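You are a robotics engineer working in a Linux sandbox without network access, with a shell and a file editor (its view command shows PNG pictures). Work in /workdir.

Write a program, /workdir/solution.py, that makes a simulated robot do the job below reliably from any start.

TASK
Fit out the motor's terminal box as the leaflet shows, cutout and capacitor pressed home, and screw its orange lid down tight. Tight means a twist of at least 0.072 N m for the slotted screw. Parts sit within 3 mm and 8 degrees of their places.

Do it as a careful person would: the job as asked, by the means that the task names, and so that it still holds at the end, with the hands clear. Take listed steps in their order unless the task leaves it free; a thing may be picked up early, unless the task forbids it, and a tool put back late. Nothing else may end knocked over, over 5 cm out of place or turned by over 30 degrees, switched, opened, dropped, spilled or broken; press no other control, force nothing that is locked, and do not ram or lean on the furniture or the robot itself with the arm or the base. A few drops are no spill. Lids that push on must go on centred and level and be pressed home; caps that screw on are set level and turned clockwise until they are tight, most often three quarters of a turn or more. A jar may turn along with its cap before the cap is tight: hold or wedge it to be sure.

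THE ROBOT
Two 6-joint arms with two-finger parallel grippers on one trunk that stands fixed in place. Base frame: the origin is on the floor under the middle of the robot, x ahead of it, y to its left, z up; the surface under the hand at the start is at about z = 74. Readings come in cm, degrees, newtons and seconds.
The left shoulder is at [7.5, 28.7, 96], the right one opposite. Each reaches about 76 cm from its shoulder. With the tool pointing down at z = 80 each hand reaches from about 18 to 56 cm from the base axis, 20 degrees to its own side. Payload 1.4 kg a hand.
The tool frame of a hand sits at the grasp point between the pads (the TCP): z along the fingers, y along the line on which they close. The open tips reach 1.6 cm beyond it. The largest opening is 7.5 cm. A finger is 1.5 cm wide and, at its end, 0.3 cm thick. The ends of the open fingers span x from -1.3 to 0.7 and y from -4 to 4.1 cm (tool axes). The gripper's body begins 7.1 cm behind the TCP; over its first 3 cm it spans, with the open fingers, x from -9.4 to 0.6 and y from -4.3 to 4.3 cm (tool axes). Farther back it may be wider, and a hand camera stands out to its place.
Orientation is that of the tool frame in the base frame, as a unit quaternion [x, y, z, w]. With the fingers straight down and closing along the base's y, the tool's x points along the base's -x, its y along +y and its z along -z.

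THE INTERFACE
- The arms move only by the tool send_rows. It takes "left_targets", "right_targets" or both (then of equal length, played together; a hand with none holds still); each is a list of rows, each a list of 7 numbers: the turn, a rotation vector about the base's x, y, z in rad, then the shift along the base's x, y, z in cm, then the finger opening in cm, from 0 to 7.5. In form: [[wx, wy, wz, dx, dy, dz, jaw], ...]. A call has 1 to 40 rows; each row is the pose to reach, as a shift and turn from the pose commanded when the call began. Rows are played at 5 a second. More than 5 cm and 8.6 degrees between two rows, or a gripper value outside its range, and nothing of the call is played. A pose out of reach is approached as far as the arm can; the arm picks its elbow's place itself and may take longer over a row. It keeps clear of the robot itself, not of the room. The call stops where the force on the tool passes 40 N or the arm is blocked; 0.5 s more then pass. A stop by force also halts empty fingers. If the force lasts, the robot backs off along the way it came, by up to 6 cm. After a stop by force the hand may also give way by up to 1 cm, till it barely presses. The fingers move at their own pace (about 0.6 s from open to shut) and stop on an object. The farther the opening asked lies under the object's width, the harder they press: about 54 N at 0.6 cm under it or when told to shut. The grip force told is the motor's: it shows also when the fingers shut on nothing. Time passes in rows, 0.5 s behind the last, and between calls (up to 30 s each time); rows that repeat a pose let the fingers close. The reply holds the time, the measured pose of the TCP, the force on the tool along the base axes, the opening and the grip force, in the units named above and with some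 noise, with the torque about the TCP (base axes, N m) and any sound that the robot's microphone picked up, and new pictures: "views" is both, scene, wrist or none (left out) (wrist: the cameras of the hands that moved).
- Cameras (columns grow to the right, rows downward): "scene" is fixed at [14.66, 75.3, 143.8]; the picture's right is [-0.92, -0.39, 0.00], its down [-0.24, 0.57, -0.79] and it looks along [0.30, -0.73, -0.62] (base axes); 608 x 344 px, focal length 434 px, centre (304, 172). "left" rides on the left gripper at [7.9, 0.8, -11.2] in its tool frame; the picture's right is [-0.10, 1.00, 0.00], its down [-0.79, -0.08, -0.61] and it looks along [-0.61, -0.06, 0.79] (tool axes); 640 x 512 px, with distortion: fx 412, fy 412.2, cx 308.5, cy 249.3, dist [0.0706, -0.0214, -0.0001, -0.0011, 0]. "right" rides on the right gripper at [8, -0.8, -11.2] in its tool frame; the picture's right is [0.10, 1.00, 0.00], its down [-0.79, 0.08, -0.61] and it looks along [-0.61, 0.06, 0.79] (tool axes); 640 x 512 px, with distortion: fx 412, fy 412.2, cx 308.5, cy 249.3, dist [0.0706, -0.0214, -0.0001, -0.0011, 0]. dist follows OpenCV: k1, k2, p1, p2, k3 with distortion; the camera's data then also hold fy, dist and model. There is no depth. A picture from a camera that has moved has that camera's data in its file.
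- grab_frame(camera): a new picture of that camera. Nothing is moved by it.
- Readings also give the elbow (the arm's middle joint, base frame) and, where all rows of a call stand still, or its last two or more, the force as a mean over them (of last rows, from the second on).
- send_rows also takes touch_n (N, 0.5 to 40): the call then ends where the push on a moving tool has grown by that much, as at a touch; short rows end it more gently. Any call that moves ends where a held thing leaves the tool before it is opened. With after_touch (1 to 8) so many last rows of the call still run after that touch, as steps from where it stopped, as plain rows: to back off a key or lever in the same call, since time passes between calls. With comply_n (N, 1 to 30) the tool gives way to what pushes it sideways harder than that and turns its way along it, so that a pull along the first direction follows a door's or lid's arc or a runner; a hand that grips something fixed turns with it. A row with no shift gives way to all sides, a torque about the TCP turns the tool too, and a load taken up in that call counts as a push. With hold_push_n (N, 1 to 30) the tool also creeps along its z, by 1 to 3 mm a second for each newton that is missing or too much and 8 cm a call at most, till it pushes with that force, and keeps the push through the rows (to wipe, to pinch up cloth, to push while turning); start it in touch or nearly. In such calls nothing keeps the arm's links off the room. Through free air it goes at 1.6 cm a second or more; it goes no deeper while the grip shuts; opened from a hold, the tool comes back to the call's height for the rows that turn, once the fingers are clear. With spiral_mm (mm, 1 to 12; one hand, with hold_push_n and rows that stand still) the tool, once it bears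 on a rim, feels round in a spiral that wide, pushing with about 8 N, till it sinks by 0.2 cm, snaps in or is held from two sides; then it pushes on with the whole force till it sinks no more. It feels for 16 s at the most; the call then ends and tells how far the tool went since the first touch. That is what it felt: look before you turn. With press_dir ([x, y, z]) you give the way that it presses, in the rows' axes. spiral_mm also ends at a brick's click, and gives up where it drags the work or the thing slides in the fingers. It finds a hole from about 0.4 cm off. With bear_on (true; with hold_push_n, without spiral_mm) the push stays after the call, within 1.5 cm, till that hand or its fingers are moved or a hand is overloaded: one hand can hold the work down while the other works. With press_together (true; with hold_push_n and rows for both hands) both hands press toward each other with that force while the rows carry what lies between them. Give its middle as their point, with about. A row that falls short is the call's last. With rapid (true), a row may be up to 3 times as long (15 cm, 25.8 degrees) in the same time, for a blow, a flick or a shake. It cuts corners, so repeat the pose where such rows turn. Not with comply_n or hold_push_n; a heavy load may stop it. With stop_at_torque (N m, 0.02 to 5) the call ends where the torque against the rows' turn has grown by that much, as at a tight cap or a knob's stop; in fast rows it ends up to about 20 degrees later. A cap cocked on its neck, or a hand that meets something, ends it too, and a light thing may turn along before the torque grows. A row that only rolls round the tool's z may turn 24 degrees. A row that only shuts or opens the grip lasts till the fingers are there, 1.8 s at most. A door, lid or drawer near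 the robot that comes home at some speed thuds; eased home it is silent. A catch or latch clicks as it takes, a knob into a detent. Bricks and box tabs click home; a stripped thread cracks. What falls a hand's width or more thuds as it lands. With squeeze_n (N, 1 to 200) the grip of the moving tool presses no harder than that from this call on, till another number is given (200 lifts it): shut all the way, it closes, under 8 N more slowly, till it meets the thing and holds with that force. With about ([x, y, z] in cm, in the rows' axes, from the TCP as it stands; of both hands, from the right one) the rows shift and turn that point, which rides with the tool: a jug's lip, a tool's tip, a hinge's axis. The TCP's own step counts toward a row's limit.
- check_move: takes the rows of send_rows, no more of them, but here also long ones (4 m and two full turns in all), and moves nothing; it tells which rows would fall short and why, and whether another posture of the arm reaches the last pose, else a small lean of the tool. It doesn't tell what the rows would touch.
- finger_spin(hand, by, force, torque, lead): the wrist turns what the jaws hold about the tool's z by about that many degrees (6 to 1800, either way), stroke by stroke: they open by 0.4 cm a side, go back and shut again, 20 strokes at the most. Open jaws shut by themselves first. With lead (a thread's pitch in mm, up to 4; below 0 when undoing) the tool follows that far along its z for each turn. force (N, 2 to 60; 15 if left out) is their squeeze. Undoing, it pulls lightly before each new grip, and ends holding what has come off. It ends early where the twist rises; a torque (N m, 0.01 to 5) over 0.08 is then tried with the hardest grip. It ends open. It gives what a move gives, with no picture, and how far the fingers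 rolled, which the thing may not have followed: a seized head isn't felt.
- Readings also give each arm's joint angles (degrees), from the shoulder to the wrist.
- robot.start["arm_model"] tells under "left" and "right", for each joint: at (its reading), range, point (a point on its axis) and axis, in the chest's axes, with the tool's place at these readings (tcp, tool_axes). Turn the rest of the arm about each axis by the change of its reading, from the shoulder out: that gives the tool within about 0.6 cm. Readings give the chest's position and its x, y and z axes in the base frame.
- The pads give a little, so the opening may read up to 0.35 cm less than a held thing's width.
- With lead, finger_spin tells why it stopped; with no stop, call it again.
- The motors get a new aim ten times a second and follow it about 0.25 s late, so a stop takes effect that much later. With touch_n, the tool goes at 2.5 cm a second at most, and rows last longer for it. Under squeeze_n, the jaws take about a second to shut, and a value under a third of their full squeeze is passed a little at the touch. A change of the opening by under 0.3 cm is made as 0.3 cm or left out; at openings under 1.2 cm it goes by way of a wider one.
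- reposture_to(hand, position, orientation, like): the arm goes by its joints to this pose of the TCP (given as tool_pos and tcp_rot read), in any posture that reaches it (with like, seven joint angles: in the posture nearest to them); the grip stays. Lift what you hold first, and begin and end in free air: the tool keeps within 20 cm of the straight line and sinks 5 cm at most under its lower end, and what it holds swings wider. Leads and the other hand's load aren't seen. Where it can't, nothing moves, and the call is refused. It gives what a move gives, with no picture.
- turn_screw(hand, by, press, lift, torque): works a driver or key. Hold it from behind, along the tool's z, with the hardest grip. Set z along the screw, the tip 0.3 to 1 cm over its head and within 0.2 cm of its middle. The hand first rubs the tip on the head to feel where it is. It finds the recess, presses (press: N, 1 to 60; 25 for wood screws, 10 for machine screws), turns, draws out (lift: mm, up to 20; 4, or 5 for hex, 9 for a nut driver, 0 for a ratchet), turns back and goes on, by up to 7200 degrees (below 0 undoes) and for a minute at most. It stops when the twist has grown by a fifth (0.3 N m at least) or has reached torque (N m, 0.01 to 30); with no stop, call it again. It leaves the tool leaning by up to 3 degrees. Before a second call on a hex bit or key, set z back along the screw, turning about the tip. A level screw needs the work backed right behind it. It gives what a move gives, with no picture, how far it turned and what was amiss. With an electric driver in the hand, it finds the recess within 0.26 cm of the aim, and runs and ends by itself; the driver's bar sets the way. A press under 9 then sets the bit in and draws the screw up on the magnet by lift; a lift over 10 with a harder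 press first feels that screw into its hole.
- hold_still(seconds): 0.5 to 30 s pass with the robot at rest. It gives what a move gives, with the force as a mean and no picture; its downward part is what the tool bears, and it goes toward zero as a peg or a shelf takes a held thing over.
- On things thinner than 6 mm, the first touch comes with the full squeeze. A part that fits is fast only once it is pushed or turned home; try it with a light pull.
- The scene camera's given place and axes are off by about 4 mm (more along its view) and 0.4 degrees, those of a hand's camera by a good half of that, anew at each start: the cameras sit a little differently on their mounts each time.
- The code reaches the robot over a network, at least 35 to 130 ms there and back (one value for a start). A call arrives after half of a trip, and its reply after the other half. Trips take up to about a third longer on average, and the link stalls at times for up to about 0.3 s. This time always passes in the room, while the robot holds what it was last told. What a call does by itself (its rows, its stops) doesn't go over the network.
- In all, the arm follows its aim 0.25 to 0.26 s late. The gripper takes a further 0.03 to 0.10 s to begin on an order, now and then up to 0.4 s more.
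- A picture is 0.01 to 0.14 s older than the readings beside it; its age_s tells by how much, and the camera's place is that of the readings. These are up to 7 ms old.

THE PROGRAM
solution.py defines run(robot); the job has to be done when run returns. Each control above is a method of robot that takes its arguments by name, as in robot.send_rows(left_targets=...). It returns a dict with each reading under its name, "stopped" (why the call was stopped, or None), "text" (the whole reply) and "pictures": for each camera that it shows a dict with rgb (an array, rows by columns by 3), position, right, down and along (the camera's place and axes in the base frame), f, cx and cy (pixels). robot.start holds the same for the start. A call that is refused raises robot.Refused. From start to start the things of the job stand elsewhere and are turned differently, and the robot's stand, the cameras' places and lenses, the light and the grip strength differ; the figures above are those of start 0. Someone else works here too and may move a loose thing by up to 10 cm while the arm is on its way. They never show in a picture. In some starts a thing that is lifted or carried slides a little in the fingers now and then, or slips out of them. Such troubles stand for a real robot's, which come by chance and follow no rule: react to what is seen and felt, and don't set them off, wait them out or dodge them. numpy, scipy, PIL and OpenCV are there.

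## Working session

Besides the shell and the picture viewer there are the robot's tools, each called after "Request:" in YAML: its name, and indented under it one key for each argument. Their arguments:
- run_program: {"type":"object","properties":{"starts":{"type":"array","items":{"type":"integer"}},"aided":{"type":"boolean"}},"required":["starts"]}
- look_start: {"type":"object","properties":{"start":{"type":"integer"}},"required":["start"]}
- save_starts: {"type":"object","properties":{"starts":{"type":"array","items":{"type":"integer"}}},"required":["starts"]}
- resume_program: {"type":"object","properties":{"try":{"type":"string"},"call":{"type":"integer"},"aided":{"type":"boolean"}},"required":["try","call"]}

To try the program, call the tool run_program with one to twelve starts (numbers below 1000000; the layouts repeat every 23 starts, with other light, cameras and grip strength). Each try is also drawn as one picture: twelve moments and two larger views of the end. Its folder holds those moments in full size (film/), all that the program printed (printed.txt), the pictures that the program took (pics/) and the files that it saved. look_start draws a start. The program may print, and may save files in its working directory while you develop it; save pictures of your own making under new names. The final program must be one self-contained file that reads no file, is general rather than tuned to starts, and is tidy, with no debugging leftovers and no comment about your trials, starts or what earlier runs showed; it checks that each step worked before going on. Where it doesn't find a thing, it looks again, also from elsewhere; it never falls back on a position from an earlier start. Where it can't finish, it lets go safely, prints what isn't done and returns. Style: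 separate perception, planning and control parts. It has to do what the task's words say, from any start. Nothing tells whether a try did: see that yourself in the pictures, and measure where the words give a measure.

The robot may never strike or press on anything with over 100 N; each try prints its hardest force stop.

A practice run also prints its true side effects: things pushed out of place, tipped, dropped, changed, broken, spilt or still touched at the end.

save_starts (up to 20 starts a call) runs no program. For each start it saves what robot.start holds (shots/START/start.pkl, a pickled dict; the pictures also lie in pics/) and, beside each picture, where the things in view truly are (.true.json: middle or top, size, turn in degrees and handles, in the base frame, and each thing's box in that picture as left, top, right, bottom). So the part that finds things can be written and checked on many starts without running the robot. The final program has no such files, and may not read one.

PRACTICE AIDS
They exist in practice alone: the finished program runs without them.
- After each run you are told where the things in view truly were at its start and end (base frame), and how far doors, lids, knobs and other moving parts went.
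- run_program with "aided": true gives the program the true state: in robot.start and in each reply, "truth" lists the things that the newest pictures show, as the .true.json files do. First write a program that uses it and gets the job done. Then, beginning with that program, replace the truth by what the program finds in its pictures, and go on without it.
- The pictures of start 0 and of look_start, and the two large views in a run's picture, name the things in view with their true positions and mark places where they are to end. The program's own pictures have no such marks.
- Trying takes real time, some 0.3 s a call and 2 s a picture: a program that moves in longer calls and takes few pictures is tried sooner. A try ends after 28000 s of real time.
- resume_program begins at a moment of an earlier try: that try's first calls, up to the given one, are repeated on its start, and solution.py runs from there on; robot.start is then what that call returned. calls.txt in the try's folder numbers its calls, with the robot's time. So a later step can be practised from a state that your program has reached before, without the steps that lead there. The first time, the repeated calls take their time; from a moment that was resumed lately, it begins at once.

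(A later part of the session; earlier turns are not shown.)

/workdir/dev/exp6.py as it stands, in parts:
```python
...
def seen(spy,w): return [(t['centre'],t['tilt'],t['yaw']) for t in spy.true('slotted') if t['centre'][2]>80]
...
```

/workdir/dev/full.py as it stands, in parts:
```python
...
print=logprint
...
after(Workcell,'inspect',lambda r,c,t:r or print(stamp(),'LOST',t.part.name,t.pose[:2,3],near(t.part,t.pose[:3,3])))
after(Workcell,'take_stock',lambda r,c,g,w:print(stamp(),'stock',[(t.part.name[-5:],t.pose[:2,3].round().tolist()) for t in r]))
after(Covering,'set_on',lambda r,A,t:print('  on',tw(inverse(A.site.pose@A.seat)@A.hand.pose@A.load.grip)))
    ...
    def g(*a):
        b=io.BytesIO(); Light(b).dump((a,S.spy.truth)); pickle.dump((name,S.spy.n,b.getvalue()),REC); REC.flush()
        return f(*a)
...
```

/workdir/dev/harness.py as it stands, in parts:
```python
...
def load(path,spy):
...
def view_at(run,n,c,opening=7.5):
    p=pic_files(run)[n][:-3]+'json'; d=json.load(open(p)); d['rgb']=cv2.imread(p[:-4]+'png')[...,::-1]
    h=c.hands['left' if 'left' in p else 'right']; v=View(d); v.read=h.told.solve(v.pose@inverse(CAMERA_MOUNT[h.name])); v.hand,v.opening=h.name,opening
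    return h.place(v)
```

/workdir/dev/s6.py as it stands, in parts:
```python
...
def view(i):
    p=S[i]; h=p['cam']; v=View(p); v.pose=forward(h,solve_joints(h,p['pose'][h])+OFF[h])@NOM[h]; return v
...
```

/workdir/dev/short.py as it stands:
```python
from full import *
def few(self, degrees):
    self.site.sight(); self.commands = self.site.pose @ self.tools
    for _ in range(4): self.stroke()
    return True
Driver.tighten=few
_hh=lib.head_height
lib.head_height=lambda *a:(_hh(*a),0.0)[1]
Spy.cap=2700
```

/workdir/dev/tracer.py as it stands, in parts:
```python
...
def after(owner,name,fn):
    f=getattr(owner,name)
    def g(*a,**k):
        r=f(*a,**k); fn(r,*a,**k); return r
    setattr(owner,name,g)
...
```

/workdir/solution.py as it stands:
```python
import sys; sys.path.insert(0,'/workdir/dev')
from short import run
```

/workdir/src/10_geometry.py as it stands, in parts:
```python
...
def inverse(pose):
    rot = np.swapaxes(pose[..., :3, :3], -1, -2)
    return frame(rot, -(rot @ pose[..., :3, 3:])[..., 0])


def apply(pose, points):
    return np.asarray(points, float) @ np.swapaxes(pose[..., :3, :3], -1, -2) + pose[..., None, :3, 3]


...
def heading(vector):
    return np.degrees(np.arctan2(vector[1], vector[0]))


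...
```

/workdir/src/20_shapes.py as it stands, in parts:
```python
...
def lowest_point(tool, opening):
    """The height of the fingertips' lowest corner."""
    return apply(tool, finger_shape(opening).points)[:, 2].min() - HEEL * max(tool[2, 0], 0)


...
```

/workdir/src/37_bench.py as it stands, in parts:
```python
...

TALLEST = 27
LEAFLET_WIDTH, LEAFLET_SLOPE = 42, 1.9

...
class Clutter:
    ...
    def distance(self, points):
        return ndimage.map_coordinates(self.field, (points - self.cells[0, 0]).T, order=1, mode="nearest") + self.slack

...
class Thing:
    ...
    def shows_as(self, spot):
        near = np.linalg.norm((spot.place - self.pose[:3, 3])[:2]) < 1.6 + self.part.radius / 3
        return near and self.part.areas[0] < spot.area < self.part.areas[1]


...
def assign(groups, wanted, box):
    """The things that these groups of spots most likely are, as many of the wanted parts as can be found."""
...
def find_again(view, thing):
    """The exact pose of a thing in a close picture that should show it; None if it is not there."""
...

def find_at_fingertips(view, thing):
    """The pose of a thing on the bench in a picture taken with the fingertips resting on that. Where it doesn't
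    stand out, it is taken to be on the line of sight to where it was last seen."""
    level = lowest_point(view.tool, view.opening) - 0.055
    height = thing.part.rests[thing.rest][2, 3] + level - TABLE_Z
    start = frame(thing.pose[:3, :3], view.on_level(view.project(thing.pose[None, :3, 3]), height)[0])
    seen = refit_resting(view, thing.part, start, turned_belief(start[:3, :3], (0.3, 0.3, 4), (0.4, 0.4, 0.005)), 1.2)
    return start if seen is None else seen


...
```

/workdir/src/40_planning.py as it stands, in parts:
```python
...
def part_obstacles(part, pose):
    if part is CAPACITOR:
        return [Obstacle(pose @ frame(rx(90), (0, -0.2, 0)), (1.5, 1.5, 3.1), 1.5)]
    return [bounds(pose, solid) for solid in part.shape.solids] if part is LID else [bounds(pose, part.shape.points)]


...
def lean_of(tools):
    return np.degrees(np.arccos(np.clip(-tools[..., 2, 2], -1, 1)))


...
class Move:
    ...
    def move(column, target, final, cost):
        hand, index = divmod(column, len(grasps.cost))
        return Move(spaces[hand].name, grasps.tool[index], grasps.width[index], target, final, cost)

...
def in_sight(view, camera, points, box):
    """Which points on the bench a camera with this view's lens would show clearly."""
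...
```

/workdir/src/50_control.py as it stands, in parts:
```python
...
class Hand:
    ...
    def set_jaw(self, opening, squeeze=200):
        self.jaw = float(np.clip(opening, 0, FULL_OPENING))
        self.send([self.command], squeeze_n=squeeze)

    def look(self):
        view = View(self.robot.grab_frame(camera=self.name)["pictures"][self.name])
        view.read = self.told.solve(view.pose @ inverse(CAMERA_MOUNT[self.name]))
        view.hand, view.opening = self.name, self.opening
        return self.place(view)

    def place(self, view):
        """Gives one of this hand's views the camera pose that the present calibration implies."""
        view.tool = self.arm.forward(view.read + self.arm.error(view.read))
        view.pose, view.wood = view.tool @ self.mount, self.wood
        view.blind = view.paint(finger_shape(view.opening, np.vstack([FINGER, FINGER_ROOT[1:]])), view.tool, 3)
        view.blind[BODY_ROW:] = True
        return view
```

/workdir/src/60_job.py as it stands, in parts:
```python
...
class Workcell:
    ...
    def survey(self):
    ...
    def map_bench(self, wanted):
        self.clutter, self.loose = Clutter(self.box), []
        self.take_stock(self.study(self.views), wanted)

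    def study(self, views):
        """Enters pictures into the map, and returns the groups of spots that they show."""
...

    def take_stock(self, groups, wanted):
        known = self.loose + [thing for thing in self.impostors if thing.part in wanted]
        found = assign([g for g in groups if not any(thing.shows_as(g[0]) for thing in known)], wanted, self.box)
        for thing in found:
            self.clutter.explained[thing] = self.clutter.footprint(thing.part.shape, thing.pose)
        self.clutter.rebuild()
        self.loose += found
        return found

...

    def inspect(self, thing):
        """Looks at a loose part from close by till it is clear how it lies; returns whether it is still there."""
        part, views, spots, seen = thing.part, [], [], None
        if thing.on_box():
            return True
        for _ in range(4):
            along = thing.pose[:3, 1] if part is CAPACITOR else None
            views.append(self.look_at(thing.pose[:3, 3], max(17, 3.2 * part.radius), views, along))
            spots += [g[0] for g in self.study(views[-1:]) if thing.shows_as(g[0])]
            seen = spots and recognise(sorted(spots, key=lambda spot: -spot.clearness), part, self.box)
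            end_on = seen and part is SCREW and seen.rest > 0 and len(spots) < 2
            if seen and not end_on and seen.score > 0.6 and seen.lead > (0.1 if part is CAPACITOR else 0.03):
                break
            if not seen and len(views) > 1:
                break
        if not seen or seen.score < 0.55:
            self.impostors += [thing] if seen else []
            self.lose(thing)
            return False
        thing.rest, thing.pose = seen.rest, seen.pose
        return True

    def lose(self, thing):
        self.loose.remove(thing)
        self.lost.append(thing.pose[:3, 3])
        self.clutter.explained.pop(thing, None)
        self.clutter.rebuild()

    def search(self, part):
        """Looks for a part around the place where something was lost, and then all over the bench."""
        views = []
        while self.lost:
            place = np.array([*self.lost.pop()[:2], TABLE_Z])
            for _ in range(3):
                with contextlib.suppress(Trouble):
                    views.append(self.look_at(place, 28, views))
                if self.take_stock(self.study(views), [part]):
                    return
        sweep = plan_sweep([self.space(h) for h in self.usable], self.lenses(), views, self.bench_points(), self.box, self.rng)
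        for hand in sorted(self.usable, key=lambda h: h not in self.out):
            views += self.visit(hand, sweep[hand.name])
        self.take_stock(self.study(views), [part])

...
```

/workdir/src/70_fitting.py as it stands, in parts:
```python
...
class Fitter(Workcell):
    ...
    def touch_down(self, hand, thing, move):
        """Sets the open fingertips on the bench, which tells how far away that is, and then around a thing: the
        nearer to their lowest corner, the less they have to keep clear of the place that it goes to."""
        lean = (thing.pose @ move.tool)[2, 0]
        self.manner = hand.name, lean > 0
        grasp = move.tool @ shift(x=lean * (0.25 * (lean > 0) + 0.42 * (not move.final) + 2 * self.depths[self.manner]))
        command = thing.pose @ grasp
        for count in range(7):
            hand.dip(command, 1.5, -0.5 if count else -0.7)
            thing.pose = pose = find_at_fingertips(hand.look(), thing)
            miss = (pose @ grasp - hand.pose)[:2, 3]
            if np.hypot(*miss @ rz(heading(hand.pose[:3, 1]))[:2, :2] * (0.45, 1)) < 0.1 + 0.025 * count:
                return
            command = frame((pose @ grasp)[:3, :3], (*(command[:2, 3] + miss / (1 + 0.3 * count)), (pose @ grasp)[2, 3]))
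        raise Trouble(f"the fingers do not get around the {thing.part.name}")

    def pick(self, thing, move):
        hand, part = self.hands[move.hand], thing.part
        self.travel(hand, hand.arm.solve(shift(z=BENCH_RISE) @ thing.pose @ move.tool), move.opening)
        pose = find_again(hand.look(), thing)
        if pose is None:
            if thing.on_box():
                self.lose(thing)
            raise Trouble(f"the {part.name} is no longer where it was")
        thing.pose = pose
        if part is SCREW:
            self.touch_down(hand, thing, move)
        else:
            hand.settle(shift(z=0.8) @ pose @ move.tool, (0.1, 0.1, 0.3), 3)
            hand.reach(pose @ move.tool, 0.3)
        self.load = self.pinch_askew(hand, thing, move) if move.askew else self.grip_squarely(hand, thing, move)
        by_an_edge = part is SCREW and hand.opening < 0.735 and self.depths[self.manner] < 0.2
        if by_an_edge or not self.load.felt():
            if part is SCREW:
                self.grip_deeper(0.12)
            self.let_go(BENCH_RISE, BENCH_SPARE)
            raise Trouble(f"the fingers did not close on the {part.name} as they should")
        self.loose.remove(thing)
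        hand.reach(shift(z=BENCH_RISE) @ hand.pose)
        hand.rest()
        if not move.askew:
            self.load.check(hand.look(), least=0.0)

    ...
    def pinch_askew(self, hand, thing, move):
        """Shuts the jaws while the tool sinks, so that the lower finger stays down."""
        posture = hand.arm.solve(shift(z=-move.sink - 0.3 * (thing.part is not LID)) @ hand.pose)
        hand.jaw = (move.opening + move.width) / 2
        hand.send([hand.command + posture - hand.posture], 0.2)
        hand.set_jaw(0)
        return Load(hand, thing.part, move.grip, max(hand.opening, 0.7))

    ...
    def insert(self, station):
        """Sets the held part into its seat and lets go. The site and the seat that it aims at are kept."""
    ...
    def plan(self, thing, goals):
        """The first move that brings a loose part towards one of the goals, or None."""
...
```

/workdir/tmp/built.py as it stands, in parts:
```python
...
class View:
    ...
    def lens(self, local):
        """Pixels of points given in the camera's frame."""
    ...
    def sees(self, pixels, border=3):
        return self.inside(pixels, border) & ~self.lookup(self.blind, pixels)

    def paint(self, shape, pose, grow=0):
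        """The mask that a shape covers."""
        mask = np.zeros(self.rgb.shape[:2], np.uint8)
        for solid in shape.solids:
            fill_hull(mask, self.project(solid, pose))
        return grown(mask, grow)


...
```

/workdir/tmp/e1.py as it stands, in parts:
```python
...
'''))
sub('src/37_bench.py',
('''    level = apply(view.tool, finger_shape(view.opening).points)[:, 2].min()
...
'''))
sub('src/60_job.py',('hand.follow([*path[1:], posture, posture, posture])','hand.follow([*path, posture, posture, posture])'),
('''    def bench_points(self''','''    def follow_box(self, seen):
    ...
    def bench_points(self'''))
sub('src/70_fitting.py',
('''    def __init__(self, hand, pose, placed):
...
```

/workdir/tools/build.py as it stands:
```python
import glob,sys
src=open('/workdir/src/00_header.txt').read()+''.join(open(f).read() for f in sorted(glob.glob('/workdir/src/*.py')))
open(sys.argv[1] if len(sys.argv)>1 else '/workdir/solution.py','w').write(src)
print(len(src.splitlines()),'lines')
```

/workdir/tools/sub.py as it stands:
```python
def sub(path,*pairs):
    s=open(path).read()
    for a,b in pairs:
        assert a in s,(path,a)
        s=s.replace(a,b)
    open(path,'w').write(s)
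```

View /workdir/tmp/a.png

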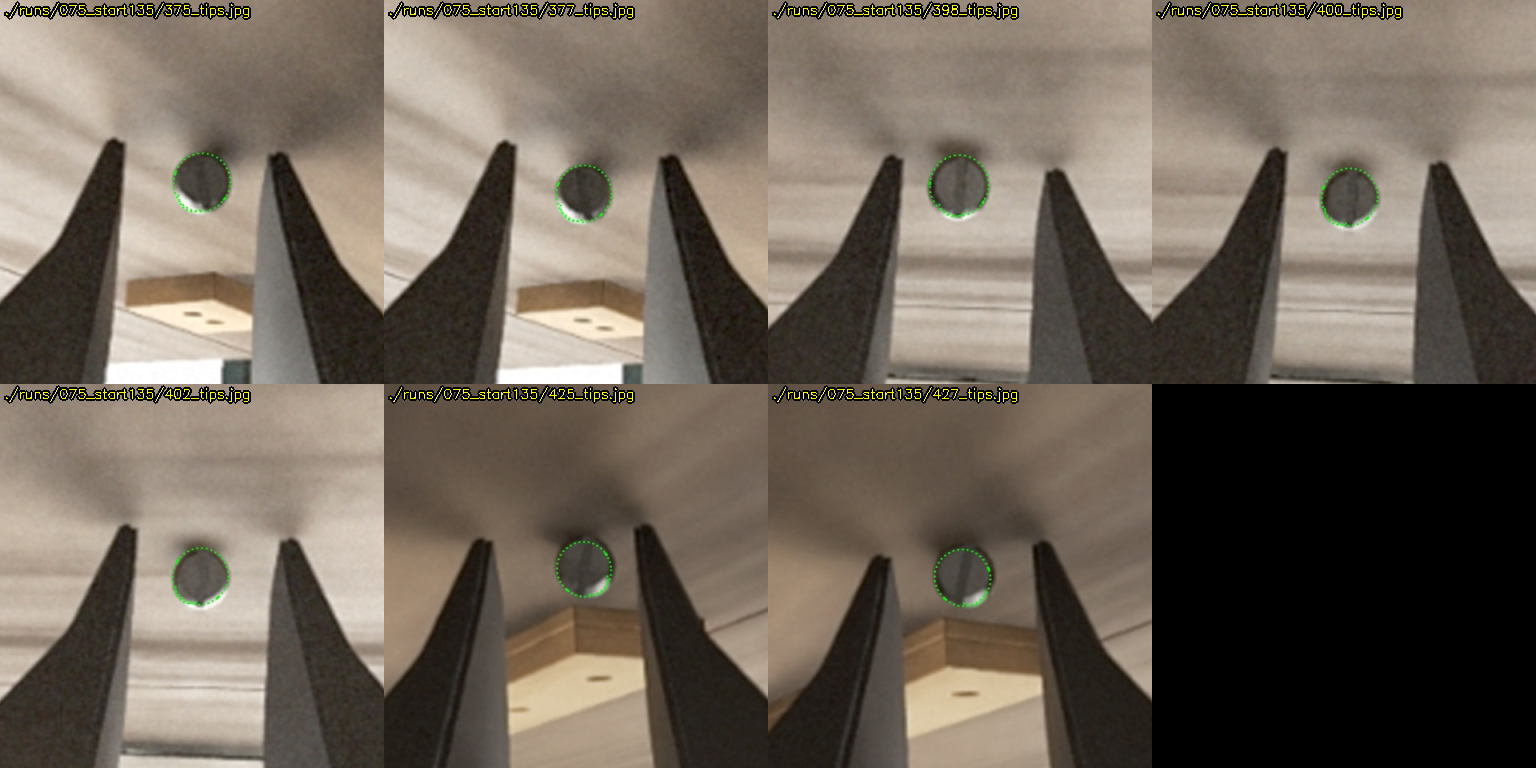

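```bash
cd /workdir && python - <<'EOF'
import sys; sys.path.insert(0,'tools')
from sub import sub
sub('src/37_bench.py',
('''TALLEST = 27
''','''TALLEST, PERCHED = 27, TABLE_Z + 0.85
'''),
('''def find_at_fingertips(view, thing):
    """The pose of a thing on the bench in a picture taken with the fingertips resting on that. Where it doesn't
    stand out, it is taken to be on the line of sight to where it was last seen."""
    level = lowest_point(view.tool, view.opening) - 0.055
    height = thing.part.rests[thing.rest][2, 3] + level - TABLE_Z
''','''def mask_out(view, things):
    """Makes a picture blind to those of the things that it shows, lest they merge with what lies against them."""
    for thing in things:
        if in_sight(view, view.pose, thing.pose[None, :3, 3])[0]:
            pose = find_again(view, thing)
            view.blind = view.blind if pose is None else view.blind | view.paint(thing.part.shape, pose, 2)
    return view


def find_at_fingertips(view, thing):
    """The pose of a thing on the bench in a picture taken with the fingertips resting on that. Where it doesn't
    stand out, it is taken to be on the line of sight to where it was last seen."""
    level = lowest_point(view.tool, view.opening)
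    height = thing.part.rests[thing.rest][2, 3] + (level - 0.055 - TABLE_Z if level < PERCHED else 0.1)
'''),
('''        if in_sight(view, view.pose, thing.pose[None, :3, 3])[0]:
''','''        place = apply(inverse(view.pose), thing.pose[None, :3, 3])
        if 0 < place[0, 2] < 50 and view.sees(view.lens(place))[0]:
'''))
sub('src/60_job.py',
('''        self.take_stock(self.study(self.views), wanted)
''','''        self.take_stock(self.study(self.views), wanted, [])
'''),
('''    def take_stock(self, groups, wanted):
        known = self.loose + [thing for thing in self.impostors if thing.part in wanted]
        found = assign([g for g in groups if not any(thing.shows_as(g[0]) for thing in known)], wanted, self.box)
''','''    def take_stock(self, groups, wanted, known, least=0.0):
        """Adds the wanted parts that are found among the groups of spots, other than known things."""
        known = known + [thing for thing in self.impostors if thing.part in wanted]
        found = assign([g for g in groups if not any(thing.shows_as(g[0]) for thing in known)], wanted, self.box)
        found = [thing for thing in found if thing.score > least]
'''),
('''    def inspect(self, thing):
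''','''    def touching(self, thing):
        """The other loose parts that lie against one."""
        body, others = apply(thing.pose, thing.part.shape.points), [t for t in self.loose if t is not thing]
        return [t for t in others if min(o.distance(body).min() for o in part_obstacles(t.part, t.pose)) < 0.7]

    def inspect(self, thing):
'''),
('''            spots += [g[0] for g in self.study(views[-1:]) if thing.shows_as(g[0])]
''','''            spots += [g[0] for g in self.study([mask_out(views[-1], self.touching(thing))]) if thing.shows_as(g[0])]
'''),
('''    def search(self, part):
''','''    def untangle(self, views, part):
        """Looks for a part that lies against another loose one, which may have been moved there."""
        kinds = [kind for kind in PARTS if kind is not part and any(thing.part is kind for thing in self.loose)]
        self.take_stock(self.study(views), kinds, self.loose, 0.6)
        groups = self.study([mask_out(view, self.loose) for view in views])
        return self.take_stock(groups, [part], [thing for thing in self.loose if thing.part is part])

    def search(self, part):
'''),
('''                if self.take_stock(self.study(views), [part]):
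                    return
''','''                if self.take_stock(self.study(views), [part], self.loose):
                    return
            if self.untangle(views, part):
                return
'''),
('''        self.take_stock(self.study(views), [part])

''','''        if not self.take_stock(self.study(views), [part], self.loose):
            self.untangle(views, part)

'''))
sub('src/70_fitting.py',
('''        nearer to their lowest corner, the less they have to keep clear of the place that it goes to."""''','''        nearer to their lowest corner, the less they have to keep clear of the place that it goes to. If they land
        on something beside it, they are opened less."""'''),
('''            if np.hypot(*miss @ rz(heading(hand.pose[:3, 1]))[:2, :2] * (0.45, 1)) < 0.1 + 0.025 * count:
''','''            if lowest_point(hand.pose, hand.opening) > PERCHED and hand.jaw > move.width + 1.0:
                hand.set_jaw(hand.jaw - 0.35)
            elif np.hypot(*miss @ rz(heading(hand.pose[:3, 1]))[:2, :2] * (0.45, 1)) < 0.1 + 0.025 * count:
'''),
('''        pose = find_again(hand.look(), thing)
''','''        pose = find_again(mask_out(hand.look(), self.touching(thing)), thing)
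'''),
('''        self.loose.remove(thing)
        hand.reach''','''        self.loose = [t for t in self.loose if t is not thing and (t.part is not part or part is SCREW)]
        hand.reach'''),
('''        hand.jaw = (move.opening + move.width) / 2
''','''        hand.jaw = (hand.jaw + move.width) / 2
'''))
sub('dev/full.py',("after(Workcell,'take_stock',lambda r,c,g,w:","after(Workcell,'take_stock',lambda r,c,g,w,*a:"))
EOF
cd dev; cat > t34.py <<'EOF'
from harness import *
run='075_start127'; c=load(f'/workdir/runs/{run}/survey.ck',None)
blk=[t for t in c.loose if t.part is BLOCK][0]; c.lose(blk)
f=lambda t:(t.part.name,np.round(t.pose[:2,3],1).tolist(),round(heading(t.pose[:3,0])),t.rest,round(float(t.score),2))
views=[view_at(run,n,c) for n in (103,105,107)]
t0=time.time(); r=c.untangle(views,BLOCK); print([f(t) for t in r],time.time()-t0); print([f(t) for t in c.loose])
blk=r[0]; print('touching',[f(t) for t in c.touching(blk)])
it=iter((99,101,103,105)); c.look_at=lambda *a,**k: view_at(run,next(it),c)
print(c.inspect(blk),f(blk),next(it))
goals=c.goals(BLOCK,BLOCK.seats); mv=c.plan(blk,goals); T=blk.pose@mv.tool
print(mv.hand,mv.final,'askew',mv.askew,'stroke',mv.stroke,'cost %.1f'%mv.cost,'lean %.0f'%lean_of(T),'width',mv.width)
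v=view_at(run,94,c,4.96); print(find_again(v,blk) is not None, find_again(mask_out(v,c.touching(blk)),blk))
EOF
python t34.py
```

```text
[('terminal block', [39.7, 15.4], 32, 0, 0.87)] 3.9432477951049805
[('screw', [33.0, -5.6], -8, 0, 0.78), ('screw', [39.0, -5.9], 29, 0, 0.79), ('thermal cutout', [47.4, 15.2], 47, 0, 1.01), ('screw', [36.0, -2.2], -103, 0, 0.73), ('capacitor', [32.5, 6.4], 122, 0, 1.16), ('lid', [52.2, -21.8], 13, 0, 1.07), ('grommet', [33.0, 20.9], 116, 0, 0.99), ('screw', [66.2, -28.0], -78, 0, 0.63), ('capacitor', [36.5, 16.0], 38, 0, 1.04), ('terminal block', [39.7, 15.4], 32, 0, 0.87)]
touching [('capacitor', [36.5, 16.0], 38, 0, 1.04)]
True ('terminal block', [39.8, 15.8], 32, 0, 0.87) 101
left True askew False stroke None cost 7.9 lean 15 width 3.8
True [[ 0.85 -0.52  0.   39.78]
 [ 0.52  0.85  0.   15.65]
 [ 0.    0.    1.   74.69]
 [ 0.    0.    0.    1.  ]]
```

```bash
cd /workdir && ls && cat tools/mode.sh && python tools/build.py && python -c "import solution; print('ok')" && wc -l solution.py && grep -n "take_stock" -r src dev/*.py | head -20
```

```text
dev
pics
runs
shots
solution.py
src
start0
tmp
tools
#!/bin/bash
printf "import sys; sys.path.insert(0,'/workdir/dev')\nfrom $1 import run\n" > /workdir/solution.py
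3196 lines
ok
3196 solution.py
src/60_job.py:158:        self.take_stock(self.study(self.views), wanted, [])
src/60_job.py:169:    def take_stock(self, groups, wanted, known, least=0.0):
src/60_job.py:242:        self.take_stock(self.study(views), kinds, self.loose, 0.6)
src/60_job.py:244:        return self.take_stock(groups, [part], [thing for thing in self.loose if thing.part is part])
src/60_job.py:254:                if self.take_stock(self.study(views), [part], self.loose):
src/60_job.py:261:        if not self.take_stock(self.study(views), [part], self.loose):
dev/full.py:29:after(Workcell,'take_stock',lambda r,c,g,w,*a:print(stamp(),'stock',[(t.part.name[-5:],t.pose[:2,3].round().tolist()) for t in r]))
dev/t13.py:13:f=c.take_stock(c.study([V[118]]),[CUTOUT]); th=f[0]
```

```bash
cd /workdir && cat src/80_steps.py
```

```text
class Job(Fitter):
    """The leaflet's steps, each tried till it is seen to have worked."""

    def __init__(self, robot):
        super().__init__(robot)
        self.holes = [frame(pos=hole + LID_PLATE * Z) for hole in HOLES]

    def persist(self, step, tries=10):
        """Does a step, and starts it over after any trouble that may be mended."""
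        for attempt in range(tries):
            try:
                if attempt:
                    self.recover()
                return step()
            except Trouble as trouble:
                if isinstance(trouble, Missing) or attempt == tries - 1:
                    raise
                print(f"Trying again: {trouble}.")
            finally:
                if self.clutter:
                    self.clutter.slack = 0.0

    def look_over(self):
        self.persist(self.survey, 3)
        self.map_bench(list(PARTS) + [SCREW] * (len(self.holes) - 1))

    def bring(self, part, seats):
        """Fetches a part, if need be by way of other places on the bench, and sets it into one of the seats."""
        goals = self.goals(part, seats)
        for _ in range(6):
            thing = self.locate(part)
            move = self.next_move(thing, goals)
            if move.stroke is not None:
                self.rake(thing, move)
                continue
            self.pick(thing, move)
            station = self.target(move, goals)
            if station and move.final:
                self.insert(station)
                return
            self.put_down(station)
        raise Trouble(f"the {part.name} does not get any nearer to its place")

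    def sightings_of(self, place, distance, count=3, near=None, **wishes):
        """Pictures of a place in the box's frame from several sides, each with the site fitted to it. If a hand
        is near a site, its picture comes first."""
        views = []
        if near:
            with contextlib.suppress(Trouble):
                yield near.sight(), near
        for _ in range(count):
            views.append(self.look_at(apply(self.box, [place])[0], distance, views, **wishes))
            site = Site(self, self.hands[views[-1].hand])
            with contextlib.suppress(Trouble):
                yield site.fit_to(views[-1]), site

    def seated(self, part, site, seat):
        """How far a part is from its seat, or None if it isn't there. Pictures that show it near its seat have to
        outnumber those that show it well away."""
        votes, tolerance = 0, {CAPACITOR: (0.3, 0.8, 0.45), SCREW: (0.45, 0.45, 0.6)}.get(part, (0.3, 0.3, 0.45))
        for view, site in self.sightings_of(seat[:3, 3], 18, 4, site):
            pose = find_seated(view, part, site.pose @ seat, site.screens())
            if pose is not None:
                offset = (inverse(site.pose) @ pose - seat)[:3, 3]
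                miss = np.linalg.norm(offset / tolerance)
                votes += int(miss < 1) - int(miss > 1.5)
                if votes > 0:
                    return offset
        return None

    def install(self, part, seats):
        """Sets a part into one of the seats, unless it has dropped into one in a try that went wrong. Returns
        the seat and how far the part is from it."""
        for fresh in (False, True):
            if fresh:
                self.bring(part, seats)
            if self.aimed:
                site, seat = self.aimed[0], self.aimed[1] @ shift(z=SCREW_STANDS * (part is SCREW))
                offset = self.seated(part, site if fresh else None, seat)
                self.aimed = None
                if offset is not None:
                    self.placed.append((part, seat))
                    return seat, offset
        self.lost.append(self.box[:3, 3])
        raise Trouble(f"the {part.name} is not in its place")

    def fit(self, part):
        seat, offset = self.persist(functools.partial(self.install, part, part.seats))
        off_centre = itertools.chain([abs(offset[1]) > 0.15], itertools.repeat(True))

        def home():
            return not SEATINGS[part].snaps or any(hand.snapped for hand in self.hands.values())

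        def press():
            if not home() and part is CAPACITOR and next(off_centre):
                self.centre_capacitor(seat)
            if not home():
                self.press_home(part, seat)
            if not home():
                raise Trouble(f"the {part.name} has not snapped home")

        self.persist(press, 4)

    def lid_offset(self):
        """The lid's pose in the box's frame, seen from the side; None if no picture shows it on the box."""
        views = []
        for _ in range(4):
            views.append(self.look_at(self.box[:3, 3] - Z, 22, views, self.box[:3, 0], 72, apply(self.box, WALLS.points)))
            offset = lid_on_box(views[-1], self.box)
            if offset is not None:
                return offset
        return None

    def cover(self):
        """Puts the lid on, and lifts and sets it again till its holes are over the box's."""
        aim = np.eye(4)
        for count in range(6):
            self.bring(LID, [aim @ seat for seat in LID.seats])
            self.aimed = None
            self.placed.append((LID, np.eye(4)))
            offset = self.lid_offset()
            if offset is not None and abs(offset[1, 3]) < LID_PLAY + 0.02 * count and offset[2, 3] < LID_LIP / 2:
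                self.lid_slip = offset[1, 3]
                self.holes = [shift(y=-self.lid_slip) @ hole for hole in self.holes]
                return
            self.placed.pop()
            self.loose.append(Thing(LID, 0, self.box))
            self.loose[-1].pose = self.box @ (np.eye(4) if offset is None else offset)
            aim = aim if offset is None or abs(offset[1, 3]) > 0.25 else shift(y=-0.7 * offset[1, 3]) @ aim
        raise Trouble("the lid does not sit squarely on the box")

    def screw_in(self, hole):
        """The entry of the screw that stands in a hole, among the placed parts; or None."""
        return next((p for p in self.placed if p[0] is SCREW and np.allclose(hole[:2, 3], p[1][:2, 3])), None)

    def start_screw(self):
        free = [hole for hole in self.holes if not self.screw_in(hole)]
        self.install(SCREW, [hole @ turn for hole in free for turn in SCREW.seats])

    def screw_height(self, hole):
        """How high a screw's head stands over the lid, seen from the side; None if no picture shows it."""
        for view, site in self.sightings_of(hole[:3, 3], 15, along=self.box[:3, 1], steepest=65):
            height = head_height(view, site.pose @ hole, site.screens())
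            if height is not None:
                return height
        return None

    def tighten(self, hole):
        screw = self.screw_in(hole)
        if screw is None:
            raise Missing("there is no screw in this hole")
        others = [entry for entry in self.placed if entry is not screw]
        self.placed = others
        try:
            plan = plan_strokes([self.space(hand) for hand in self.usable], (self.box @ hole)[:3, 3])
            if plan is None:
                raise Missing("the screw cannot be reached for turning")
            hand = self.hands[plan[0]]
            self.travel(hand, hand.arm.solve(shift(z=STROKE_LIFT + 1) @ plan[1][0]), STROKE_OPENING)
            tight = Driver(Site(self, hand), inverse(self.box) @ plan[1]).tighten(1.4 * SCREW_TURN)
            hand.reach(shift(z=1.5) @ hand.pose)
            height = self.screw_height(hole)
        finally:
            self.placed = others + [screw]
        if not tight or height is None or height > SCREW_SEATED + 0.15:
            raise Trouble("a screw is not yet tight on the lid")
        self.placed = others + [(SCREW, hole @ shift(z=SCREW_SEATED))]

    def steps(self):
        """Each step's name, the step, and whether the later ones depend on it."""
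        yield "look over the bench", self.look_over, True
        for part in FITTINGS:
            yield f"fit the {part.name}", functools.partial(self.fit, part), True
        yield "put the lid on", functools.partial(self.persist, self.cover), True
        for number in range(len(self.holes)):
            yield f"set screw {number + 1}", functools.partial(self.persist, self.start_screw), False
        for number in (0, 3, 1, 2):
            turn = functools.partial(self.tighten, self.holes[number])
            yield f"tighten the screw in hole {number + 1}", functools.partial(self.persist, turn, 4), False

    def withdraw(self):
        """Sets down what a hand still holds and takes both arms away from the work."""
        for step in (self.recover, *(functools.partial(self.park, hand) for hand in self.hands.values())):
            try:
                self.persist(step, 3)
            except Exception as trouble:
                print(f"While withdrawing: {trouble}.")


def run(robot):
    job, undone, blocked = Job(robot), [], False
    for name, step, needed in job.steps():
        try:
            if not blocked:
                step()
                continue
        except Exception as trouble:
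            print(f"Could not {name}: {trouble}.")
            job.withdraw()
            blocked = needed or job.load is not None
        undone.append(name)
    job.withdraw()
    print("Not done: " + "; ".join(undone) + "." if undone else "The box is fitted out and its lid is screwed down.")
```

```bash
cd /workdir && tools/mode.sh short && cat dev/short.py && cat dev/full.py
```

```text
from full import *
def few(self, degrees):
    self.site.sight(); self.commands = self.site.pose @ self.tools
    for _ in range(4): self.stroke()
    return True
Driver.tighten=few
_hh=lib.head_height
lib.head_height=lambda *a:(_hh(*a),0.0)[1]
Spy.cap=2700
import builtins, io
LOG=open('log.txt','w',buffering=1); say=builtins.print
def logprint(*a,**k):
    k.pop('file',None); k.pop('flush',None); say(*a,file=LOG,**k)
from tracer import *
import tracer, harness
for m in (lib,tracer,harness): m.print=logprint
print=logprint
def stamp(): return f'[{S.spy.n} t={S.spy.t:.0f}]'
def near(part,p):
    t=sorted(S.spy.true(KEY[part]),key=lambda t:np.linalg.norm(np.array(t['centre'][:2])-p[:2]))
    return t and (np.round(t[0]['centre'],1).tolist(),t[0]['tilt'],t[0]['yaw'])
after(Hand,'dip',lambda r,h,p,hi,lo:None)
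def on_plan(mv,c,th,goals):
    if mv is None: return print(stamp(),'PLAN none',th.part.name,th.pose[:2,3])
    T=th.pose@mv.tool
    if mv.stroke is not None: return print(stamp(),'PLAN RAKE',th.part.name,th.pose[:2,3],mv.hand,f'cost {mv.cost:.1f} slack {c.clutter.slack} lean {lean(T)} stroke',mv.stroke,'tip',apply(T,[TIP_Z*Z])[0],'true',near(th.part,th.pose[:3,3]))
    print(stamp(),'PLAN',th.part.name,th.pose[:2,3],'rest',th.rest,f'score {th.score:.2f}',mv.hand,'final' if mv.final else f'stop {mv.target.pose[:2,3]}',f'lean {lean(T)} cost {mv.cost:.1f}',f'ASKEW tilt {np.degrees(np.arcsin(T[2,1])):.0f} yaw {wrap(heading(T[:3,1])-heading((th.pose@inverse(mv.grip))[:3,1])):.0f} o {mv.opening:.1f}' if mv.askew else '','true',near(th.part,th.pose[:3,3]))
after(Fitter,'plan',on_plan)
def on_tips(r,v,t):
    print('  tips',None if r is None else apply(inverse(v.tool),[r[:3,3]])[0])
    save_overlay(f'{S.spy.n}_tips',v,[(t.part.shape,t.pose if r is None else r)],t.pose[:3,3],160,3)
after(lib,'find_at_fingertips',on_tips)
after(Fitter,'target',lambda r,c,mv,g:print('  grip change',tw(c.load.grip@inverse(mv.grip))[:3].round(),(c.load.grip-mv.grip)[:3,3],'goal' if r else 'NO GOAL'))
after(Fitter,'centre_capacitor',lambda r,c,s:print(stamp(),'centred'))
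after(Fitter,'put_down',lambda r,c,s=None:print(stamp(),'put down',c.loose[-1].pose[:2,3]))
after(Fitter,'press_home',lambda r,c,p,s:print(stamp(),'pressed',r))
after(Workcell,'inspect',lambda r,c,t:r or print(stamp(),'LOST',t.part.name,t.pose[:2,3],near(t.part,t.pose[:3,3])))
after(Workcell,'take_stock',lambda r,c,g,w,*a:print(stamp(),'stock',[(t.part.name[-5:],t.pose[:2,3].round().tolist()) for t in r]))
after(Covering,'set_on',lambda r,A,t:print('  on',tw(inverse(A.site.pose@A.seat)@A.hand.pose@A.load.grip)))
after(Covering,'offset',lambda r,A:print('  lid off',r))
def on_seated(r,v,part,pose,screens):
    print(stamp(),'seated',None if r is None else tw(inverse(pose)@r),truth(part))
    save_overlay(f'{S.spy.n}_seated',v,[(part.shape,pose if r is None else r)],pose[:3,3],200,2)
after(lib,'find_seated',on_seated)
def on_side(r,v,lid):
    print(stamp(),'lid_on_box',None if r is None else tw(r),truth(LID)); save_overlay(f'{S.spy.n}_side',v,[(LID.shape,lid)]+([(WALLS,lid@inverse(r))] if r is not None else []))
after(lib,'lid_on_box',on_side)
def on_head(r,v,hole,scr):
    print(stamp(),'head',r,truth(SCREW)); save_overlay(f'{S.spy.n}_head',v,[(HEAD,hole@shift(z=r or 0))],hole[:3,3],120,3)
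after(lib,'head_height',on_head)
after(Driver,'take_hold',lambda r,d:print(f' {S.spy.n} hold',d.miss(),d.hand.opening,f'{d.site.fit.share:.2f}',end=''))
after(Driver,'stroke',lambda r,d:print(' ->',r,[(t[2],int(t[4])) for t in truth(SCREW)]))
after(lib,'plan_strokes',lambda r,*a:print(stamp(),'STROKES',r and (r[0],5*len(r[1]),lean(r[1][0]))))
after(Hand,'look',lambda v,h:setattr(v,'call',S.spy.n))
REC=open('records.pkl','wb')
def record(name):
    f=getattr(lib,name)
    def g(*a):
        b=io.BytesIO(); Light(b).dump((a,S.spy.truth)); pickle.dump((name,S.spy.n,b.getvalue()),REC); REC.flush()
        return f(*a)
    setattr(lib,name,g)
for _n in ('find_at_fingertips','lid_on_box','find_seated','head_height','find_again','fit_held'): record(_n)
TROUBLES=[]
_init=Trouble.__init__
def tinit(s,*a):
    _init(s,*a); print(stamp(),'TROUBLE',*a); TROUBLES.append(f'{S.spy.n}:{str(a[0])[:44]}')
    if hasattr(S,'view'): cv2.imwrite(f'{S.spy.n}_trouble.jpg',S.view.rgb[...,::-1])
Trouble.__init__=tinit
def checkpoint(c,spy,name):
    c.truth=[t for t in [*getattr(c,'truth',[]),*spy.all.values()] if name=='survey' or 'motor' in t['name']]
    if name!='survey': c.views=list(c.lenses().values()); c.sightings={}
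    dump(c,spy,name)
def run(robot,stop=99):
    try:
        spy,c=revive(robot); out=[]; t0=time.process_time()
        for k,(name,step,needed) in enumerate(c.steps()):
            if k<c.done or k>=stop: continue
            print(stamp(),'=====',name)
            try: step(); out.append(f'{k}:{spy.t:.0f}')
            except Trouble as e:
                out.append(f'FAIL {name}: {e}'); c.withdraw()
                if needed: break
            c.done=k+1; checkpoint(c,spy,'survey' if k==0 else f's{k}')
        c.withdraw()
    except Exception: say(traceback.format_exc(limit=-3))
    say(' '.join(out),f'cpu {time.process_time()-t0:.0f}'); say(len(TROUBLES),TROUBLES[:8]); spy.save()
```

Request:
run_program:
  starts: [150,158]

```text
start 150: the program ran to its end; ended at 1640 s after 796 calls; force stops 0; side effects: none; picture: runs/076_start150/film.png
truly, at the start (base frame, cm): terminal block middle [59.5, 14.8, 74.7], turned -143.0 degrees; cable grommet middle [33.3, 20.7, 74.9], turned 25.0 degrees; hooded box lid middle [52.6, -21.7, 75.7], turned 103.0 degrees; thermal cutout middle [47.6, 15.3, 74.9], turned 137.0 degrees; run capacitor middle [32.5, 6.4, 75.5], turned -149.0 degrees; slotted screw middle [32.5, -5.1, 74.4], turned 170.0 degrees; slotted screw middle [36.2, -1.4, 74.3], turned 134.0 degrees; slotted screw middle [66.0, -27.7, 74.3], turned 36.0 degrees; slotted screw middle [38.5, -6.0, 74.3], turned 150.0 degrees; open pump motor middle [50.5, -0.9, 81.3], turned -90.0 degrees; blue wound pole middle [40.1, -45.0, 76.8], turned 0.0 degrees; flat screwdriver middle [60.0, 23.2, 85.3], turned -86.0 degrees; blue wound pole middle [47.1, -45.0, 76.8], turned 0.0 degrees; cross screwdriver middle [57.7, -45.5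, 84.8], turned -107.0 degrees
truly, at the end (base frame, cm): hooded box lid middle [50.5, 0.0, 89.9], turned 90.0 degrees; slotted screw middle [46.2, -5.5, 88.8], turned -94.0 degrees; slotted screw middle [46.2, 5.5, 88.8], turned -99.0 degrees; slotted screw middle [54.8, 5.5, 88.9], turned 139.0 degrees; blue wound pole middle [40.1, -45.0, 76.8], turned 0.0 degrees; yellow wound pole middle [40.1, -52.0, 76.8], turned 0.0 degrees; red wound pole middle [40.1, -59.0, 76.8], turned 0.0 degrees; blue wound pole middle [47.1, -45.0, 76.8], turned 0.0 degrees; yellow wound pole middle [47.1, -52.0, 76.8], turned 0.0 degrees; red wound pole middle [47.1, -59.0, 76.8], turned 0.0 degrees; cross screwdriver middle [57.7, -45.5, 84.8], turned -107.0 degrees
0:136 1:260 2:326 3:416 4:489 5:552 6:725 7:989 8:1060 9:1224 10:1343 11:1417 12:1537 13:1630 cpu 248
2 ['338:the fingers did not close on the screw as th', '424:the fingers did not close on the screw as th']

start 158: the program ran to its end; ended at 1406 s after 693 calls; force stops 0; side effects: none; picture: runs/076_start158/film.png
truly, at the start (base frame, cm): terminal block middle [39.8, 12.9, 74.7], turned -81.0 degrees; cable grommet middle [59.8, -4.4, 74.9], turned 72.0 degrees; hooded box lid middle [57.7, -26.1, 75.7], turned -112.0 degrees; thermal cutout middle [40.0, 21.8, 74.9], turned 87.0 degrees; run capacitor middle [36.2, 32.7, 75.5], turned 91.0 degrees; slotted screw middle [38.6, -5.2, 74.3], turned -112.0 degrees; slotted screw middle [35.5, 16.4, 74.3], turned 128.0 degrees; slotted screw middle [52.9, -15.9, 74.4], turned -14.0 degrees; slotted screw middle [33.1, -4.2, 74.4], turned 161.0 degrees; open pump motor middle [50.5, 4.1, 81.3], turned -90.0 degrees; flat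 screwdriver middle [60.0, 28.2, 85.3], turned -86.0 degrees; blue wound pole middle [40.1, -40.0, 76.8], turned 0.0 degrees
truly, at the end (base frame, cm): cable grommet middle [50.5, -1.2, 87.6], turned -91.0 degrees; hooded box lid middle [50.5, 5.0, 89.9], turned -90.0 degrees; slotted screw middle [46.2, 10.5, 88.8], turned -126.0 degrees; slotted screw middle [54.8, 10.5, 88.9], turned -9.0 degrees; slotted screw middle [54.8, -0.5, 88.9], turned -114.0 degrees; slotted screw middle [46.2, -0.5, 88.8], turned 67.0 degrees; yellow wound pole middle [40.1, -47.0, 76.8], turned 0.0 degrees; red wound pole middle [40.1, -54.0, 76.8], turned 0.0 degrees; blue wound pole middle [40.1, -40.0, 76.8], turned 0.0 degrees; yellow wound pole middle [47.1, -47.0, 76.8], turned 0.0 degrees; red wound pole middle [47.1, -54.0, 76.8], turned 0.0 degrees; blue wound pole middle [47.1, -40.0, 76.8], turned 0.0 degrees; cross screwdriver middle [57.7, -40.5, 84.8], turned -107.0 degrees
0:138 1:235 2:302 3:369 4:494 5:621 6:746 7:824 8:889 9:1016 10:1130 11:1202 12:1319 13:1395 cpu 193
1 ['484:the fingers did not close on the screw as th']
```

```bash
cd /workdir && grep -n -E "=====|TROUBLE|PLAN|seated|head" runs/076_start150/log.txt | cut -c1-200 | tail -50
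```

```text
1:[0 t=0] ===== look over the bench
4:[62 t=136] ===== fit the terminal block
5:[64 t=161] PLAN terminal block [59.34 15.21] rest 0 score 0.84 left stop [ 34.56 -11.93] lean -16 cost 6.1 ASKEW tilt 7 yaw 1 o 5.4 true []
10:[87 t=214] PLAN terminal block [ 34.83 -12.02] rest 0 score 1.00 left final lean -15 cost 8.1  true []
22:[119 t=260] seated [ 0.09 -0.14 -0.35 -0.05  0.04 -0.  ] []
24:[119 t=260] ===== fit the thermal cutout
25:[124 t=270] PLAN thermal cutout [47.36 15.39] rest 0 score 1.00 left final lean -30 cost 10.4  true []
42:[160 t=326] seated [ 0.87 -0.94 -0.16 -0.02 -0.04  0.03] []
44:[160 t=326] ===== fit the capacitor
45:[164 t=334] PLAN capacitor [32.26  6.59] rest 0 score 1.08 right final lean -32 cost 12.4  true []
54:[194 t=384] seated [ 0.04 -0.06  0.07  0.04  0.08 -0.03] []
65:[214 t=416] ===== fit the grommet
66:[217 t=422] PLAN grommet [32.74 20.94] rest 0 score 0.96 right final lean -35 cost 10.2  true []
80:[256 t=489] seated [ 0.27 -0.17 -0.13 -0.12  0.01  0.06] []
82:[256 t=489] ===== put the lid on
83:[260 t=497] PLAN lid [ 52.44 -21.98] rest 0 score 0.90 right final lean -35 cost 10.7  true []
95:[293 t=552] ===== set screw 1
96:[295 t=557] PLAN screw [32.71 -5.32] rest 0 score 0.89 left stop [31.56 16.07] lean 0 cost 13.4  true []
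103:[322 t=622] PLAN screw [31.56 16.02] rest 0 score 1.00 right final lean -39 cost 9.3  true []
108:[338 t=663] TROUBLE the fingers did not close on the screw as they should
110:[344 t=673] PLAN screw [31.72 16.26] rest 0 score 1.00 right final lean -39 cost 9.3  true []
122:[375 t=725] seated [ 0.08  0.55 -0.1   0.01  0.03  0.05] []
124:[375 t=725] ===== set screw 2
125:[379 t=732] PLAN screw [38.87 -5.92] rest 0 score 0.84 left stop [33.56 10.07] lean -5 cost 14.7  true []
133:[409 t=799] PLAN screw [33.86 10.  ] rest 0 score 1.00 left final lean -39 cost 9.3  true []
139:[424 t=830] TROUBLE the fingers did not close on the screw as they should
142:[437 t=858] PLAN screw [ 65.75 -28.48] rest 0 score 0.81 right stop [33.56 -9.93] lean -30 cost 19.0  true []
151:[466 t=915] PLAN screw [ 33.81 -10.11] rest 0 score 1.00 right final lean -39 cost 9.3  true []
168:[508 t=989] seated [1.26 0.74 0.2  0.01 0.05 0.03] []
170:[508 t=989] ===== set screw 3
171:[513 t=1001] PLAN screw [35.86 -1.93] rest 0 score 0.80 right final lean -39 cost 9.4  true []
185:[548 t=1060] seated [ 1.44  0.51  0.11 -0.07 -0.04  0.06] []
187:[548 t=1060] ===== set screw 4
189:[554 t=1068] PLAN screw [34.59  8.3 ] rest 0 score 0.80 right stop [33.56  7.07] lean -4 cost 15.1  true []
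196:[578 t=1112] PLAN screw [33.9   7.38] rest 0 score 1.00 left final lean 39 cost 10.9  true []
221:[637 t=1224] seated [ 1.15 -2.3  -0.17 -0.2   0.1   0.07] []
223:[637 t=1224] ===== tighten the screw in hole 1
229:[682 t=1343] head None []
231:[682 t=1343] ===== tighten the screw in hole 4
237:[716 t=1417] head 0.4703684748367465 []
239:[716 t=1417] ===== tighten the screw in hole 2
245:[756 t=1537] head None []
247:[756 t=1537] ===== tighten the screw in hole 3
253:[792 t=1630] head 0.4821161194149397 []
```

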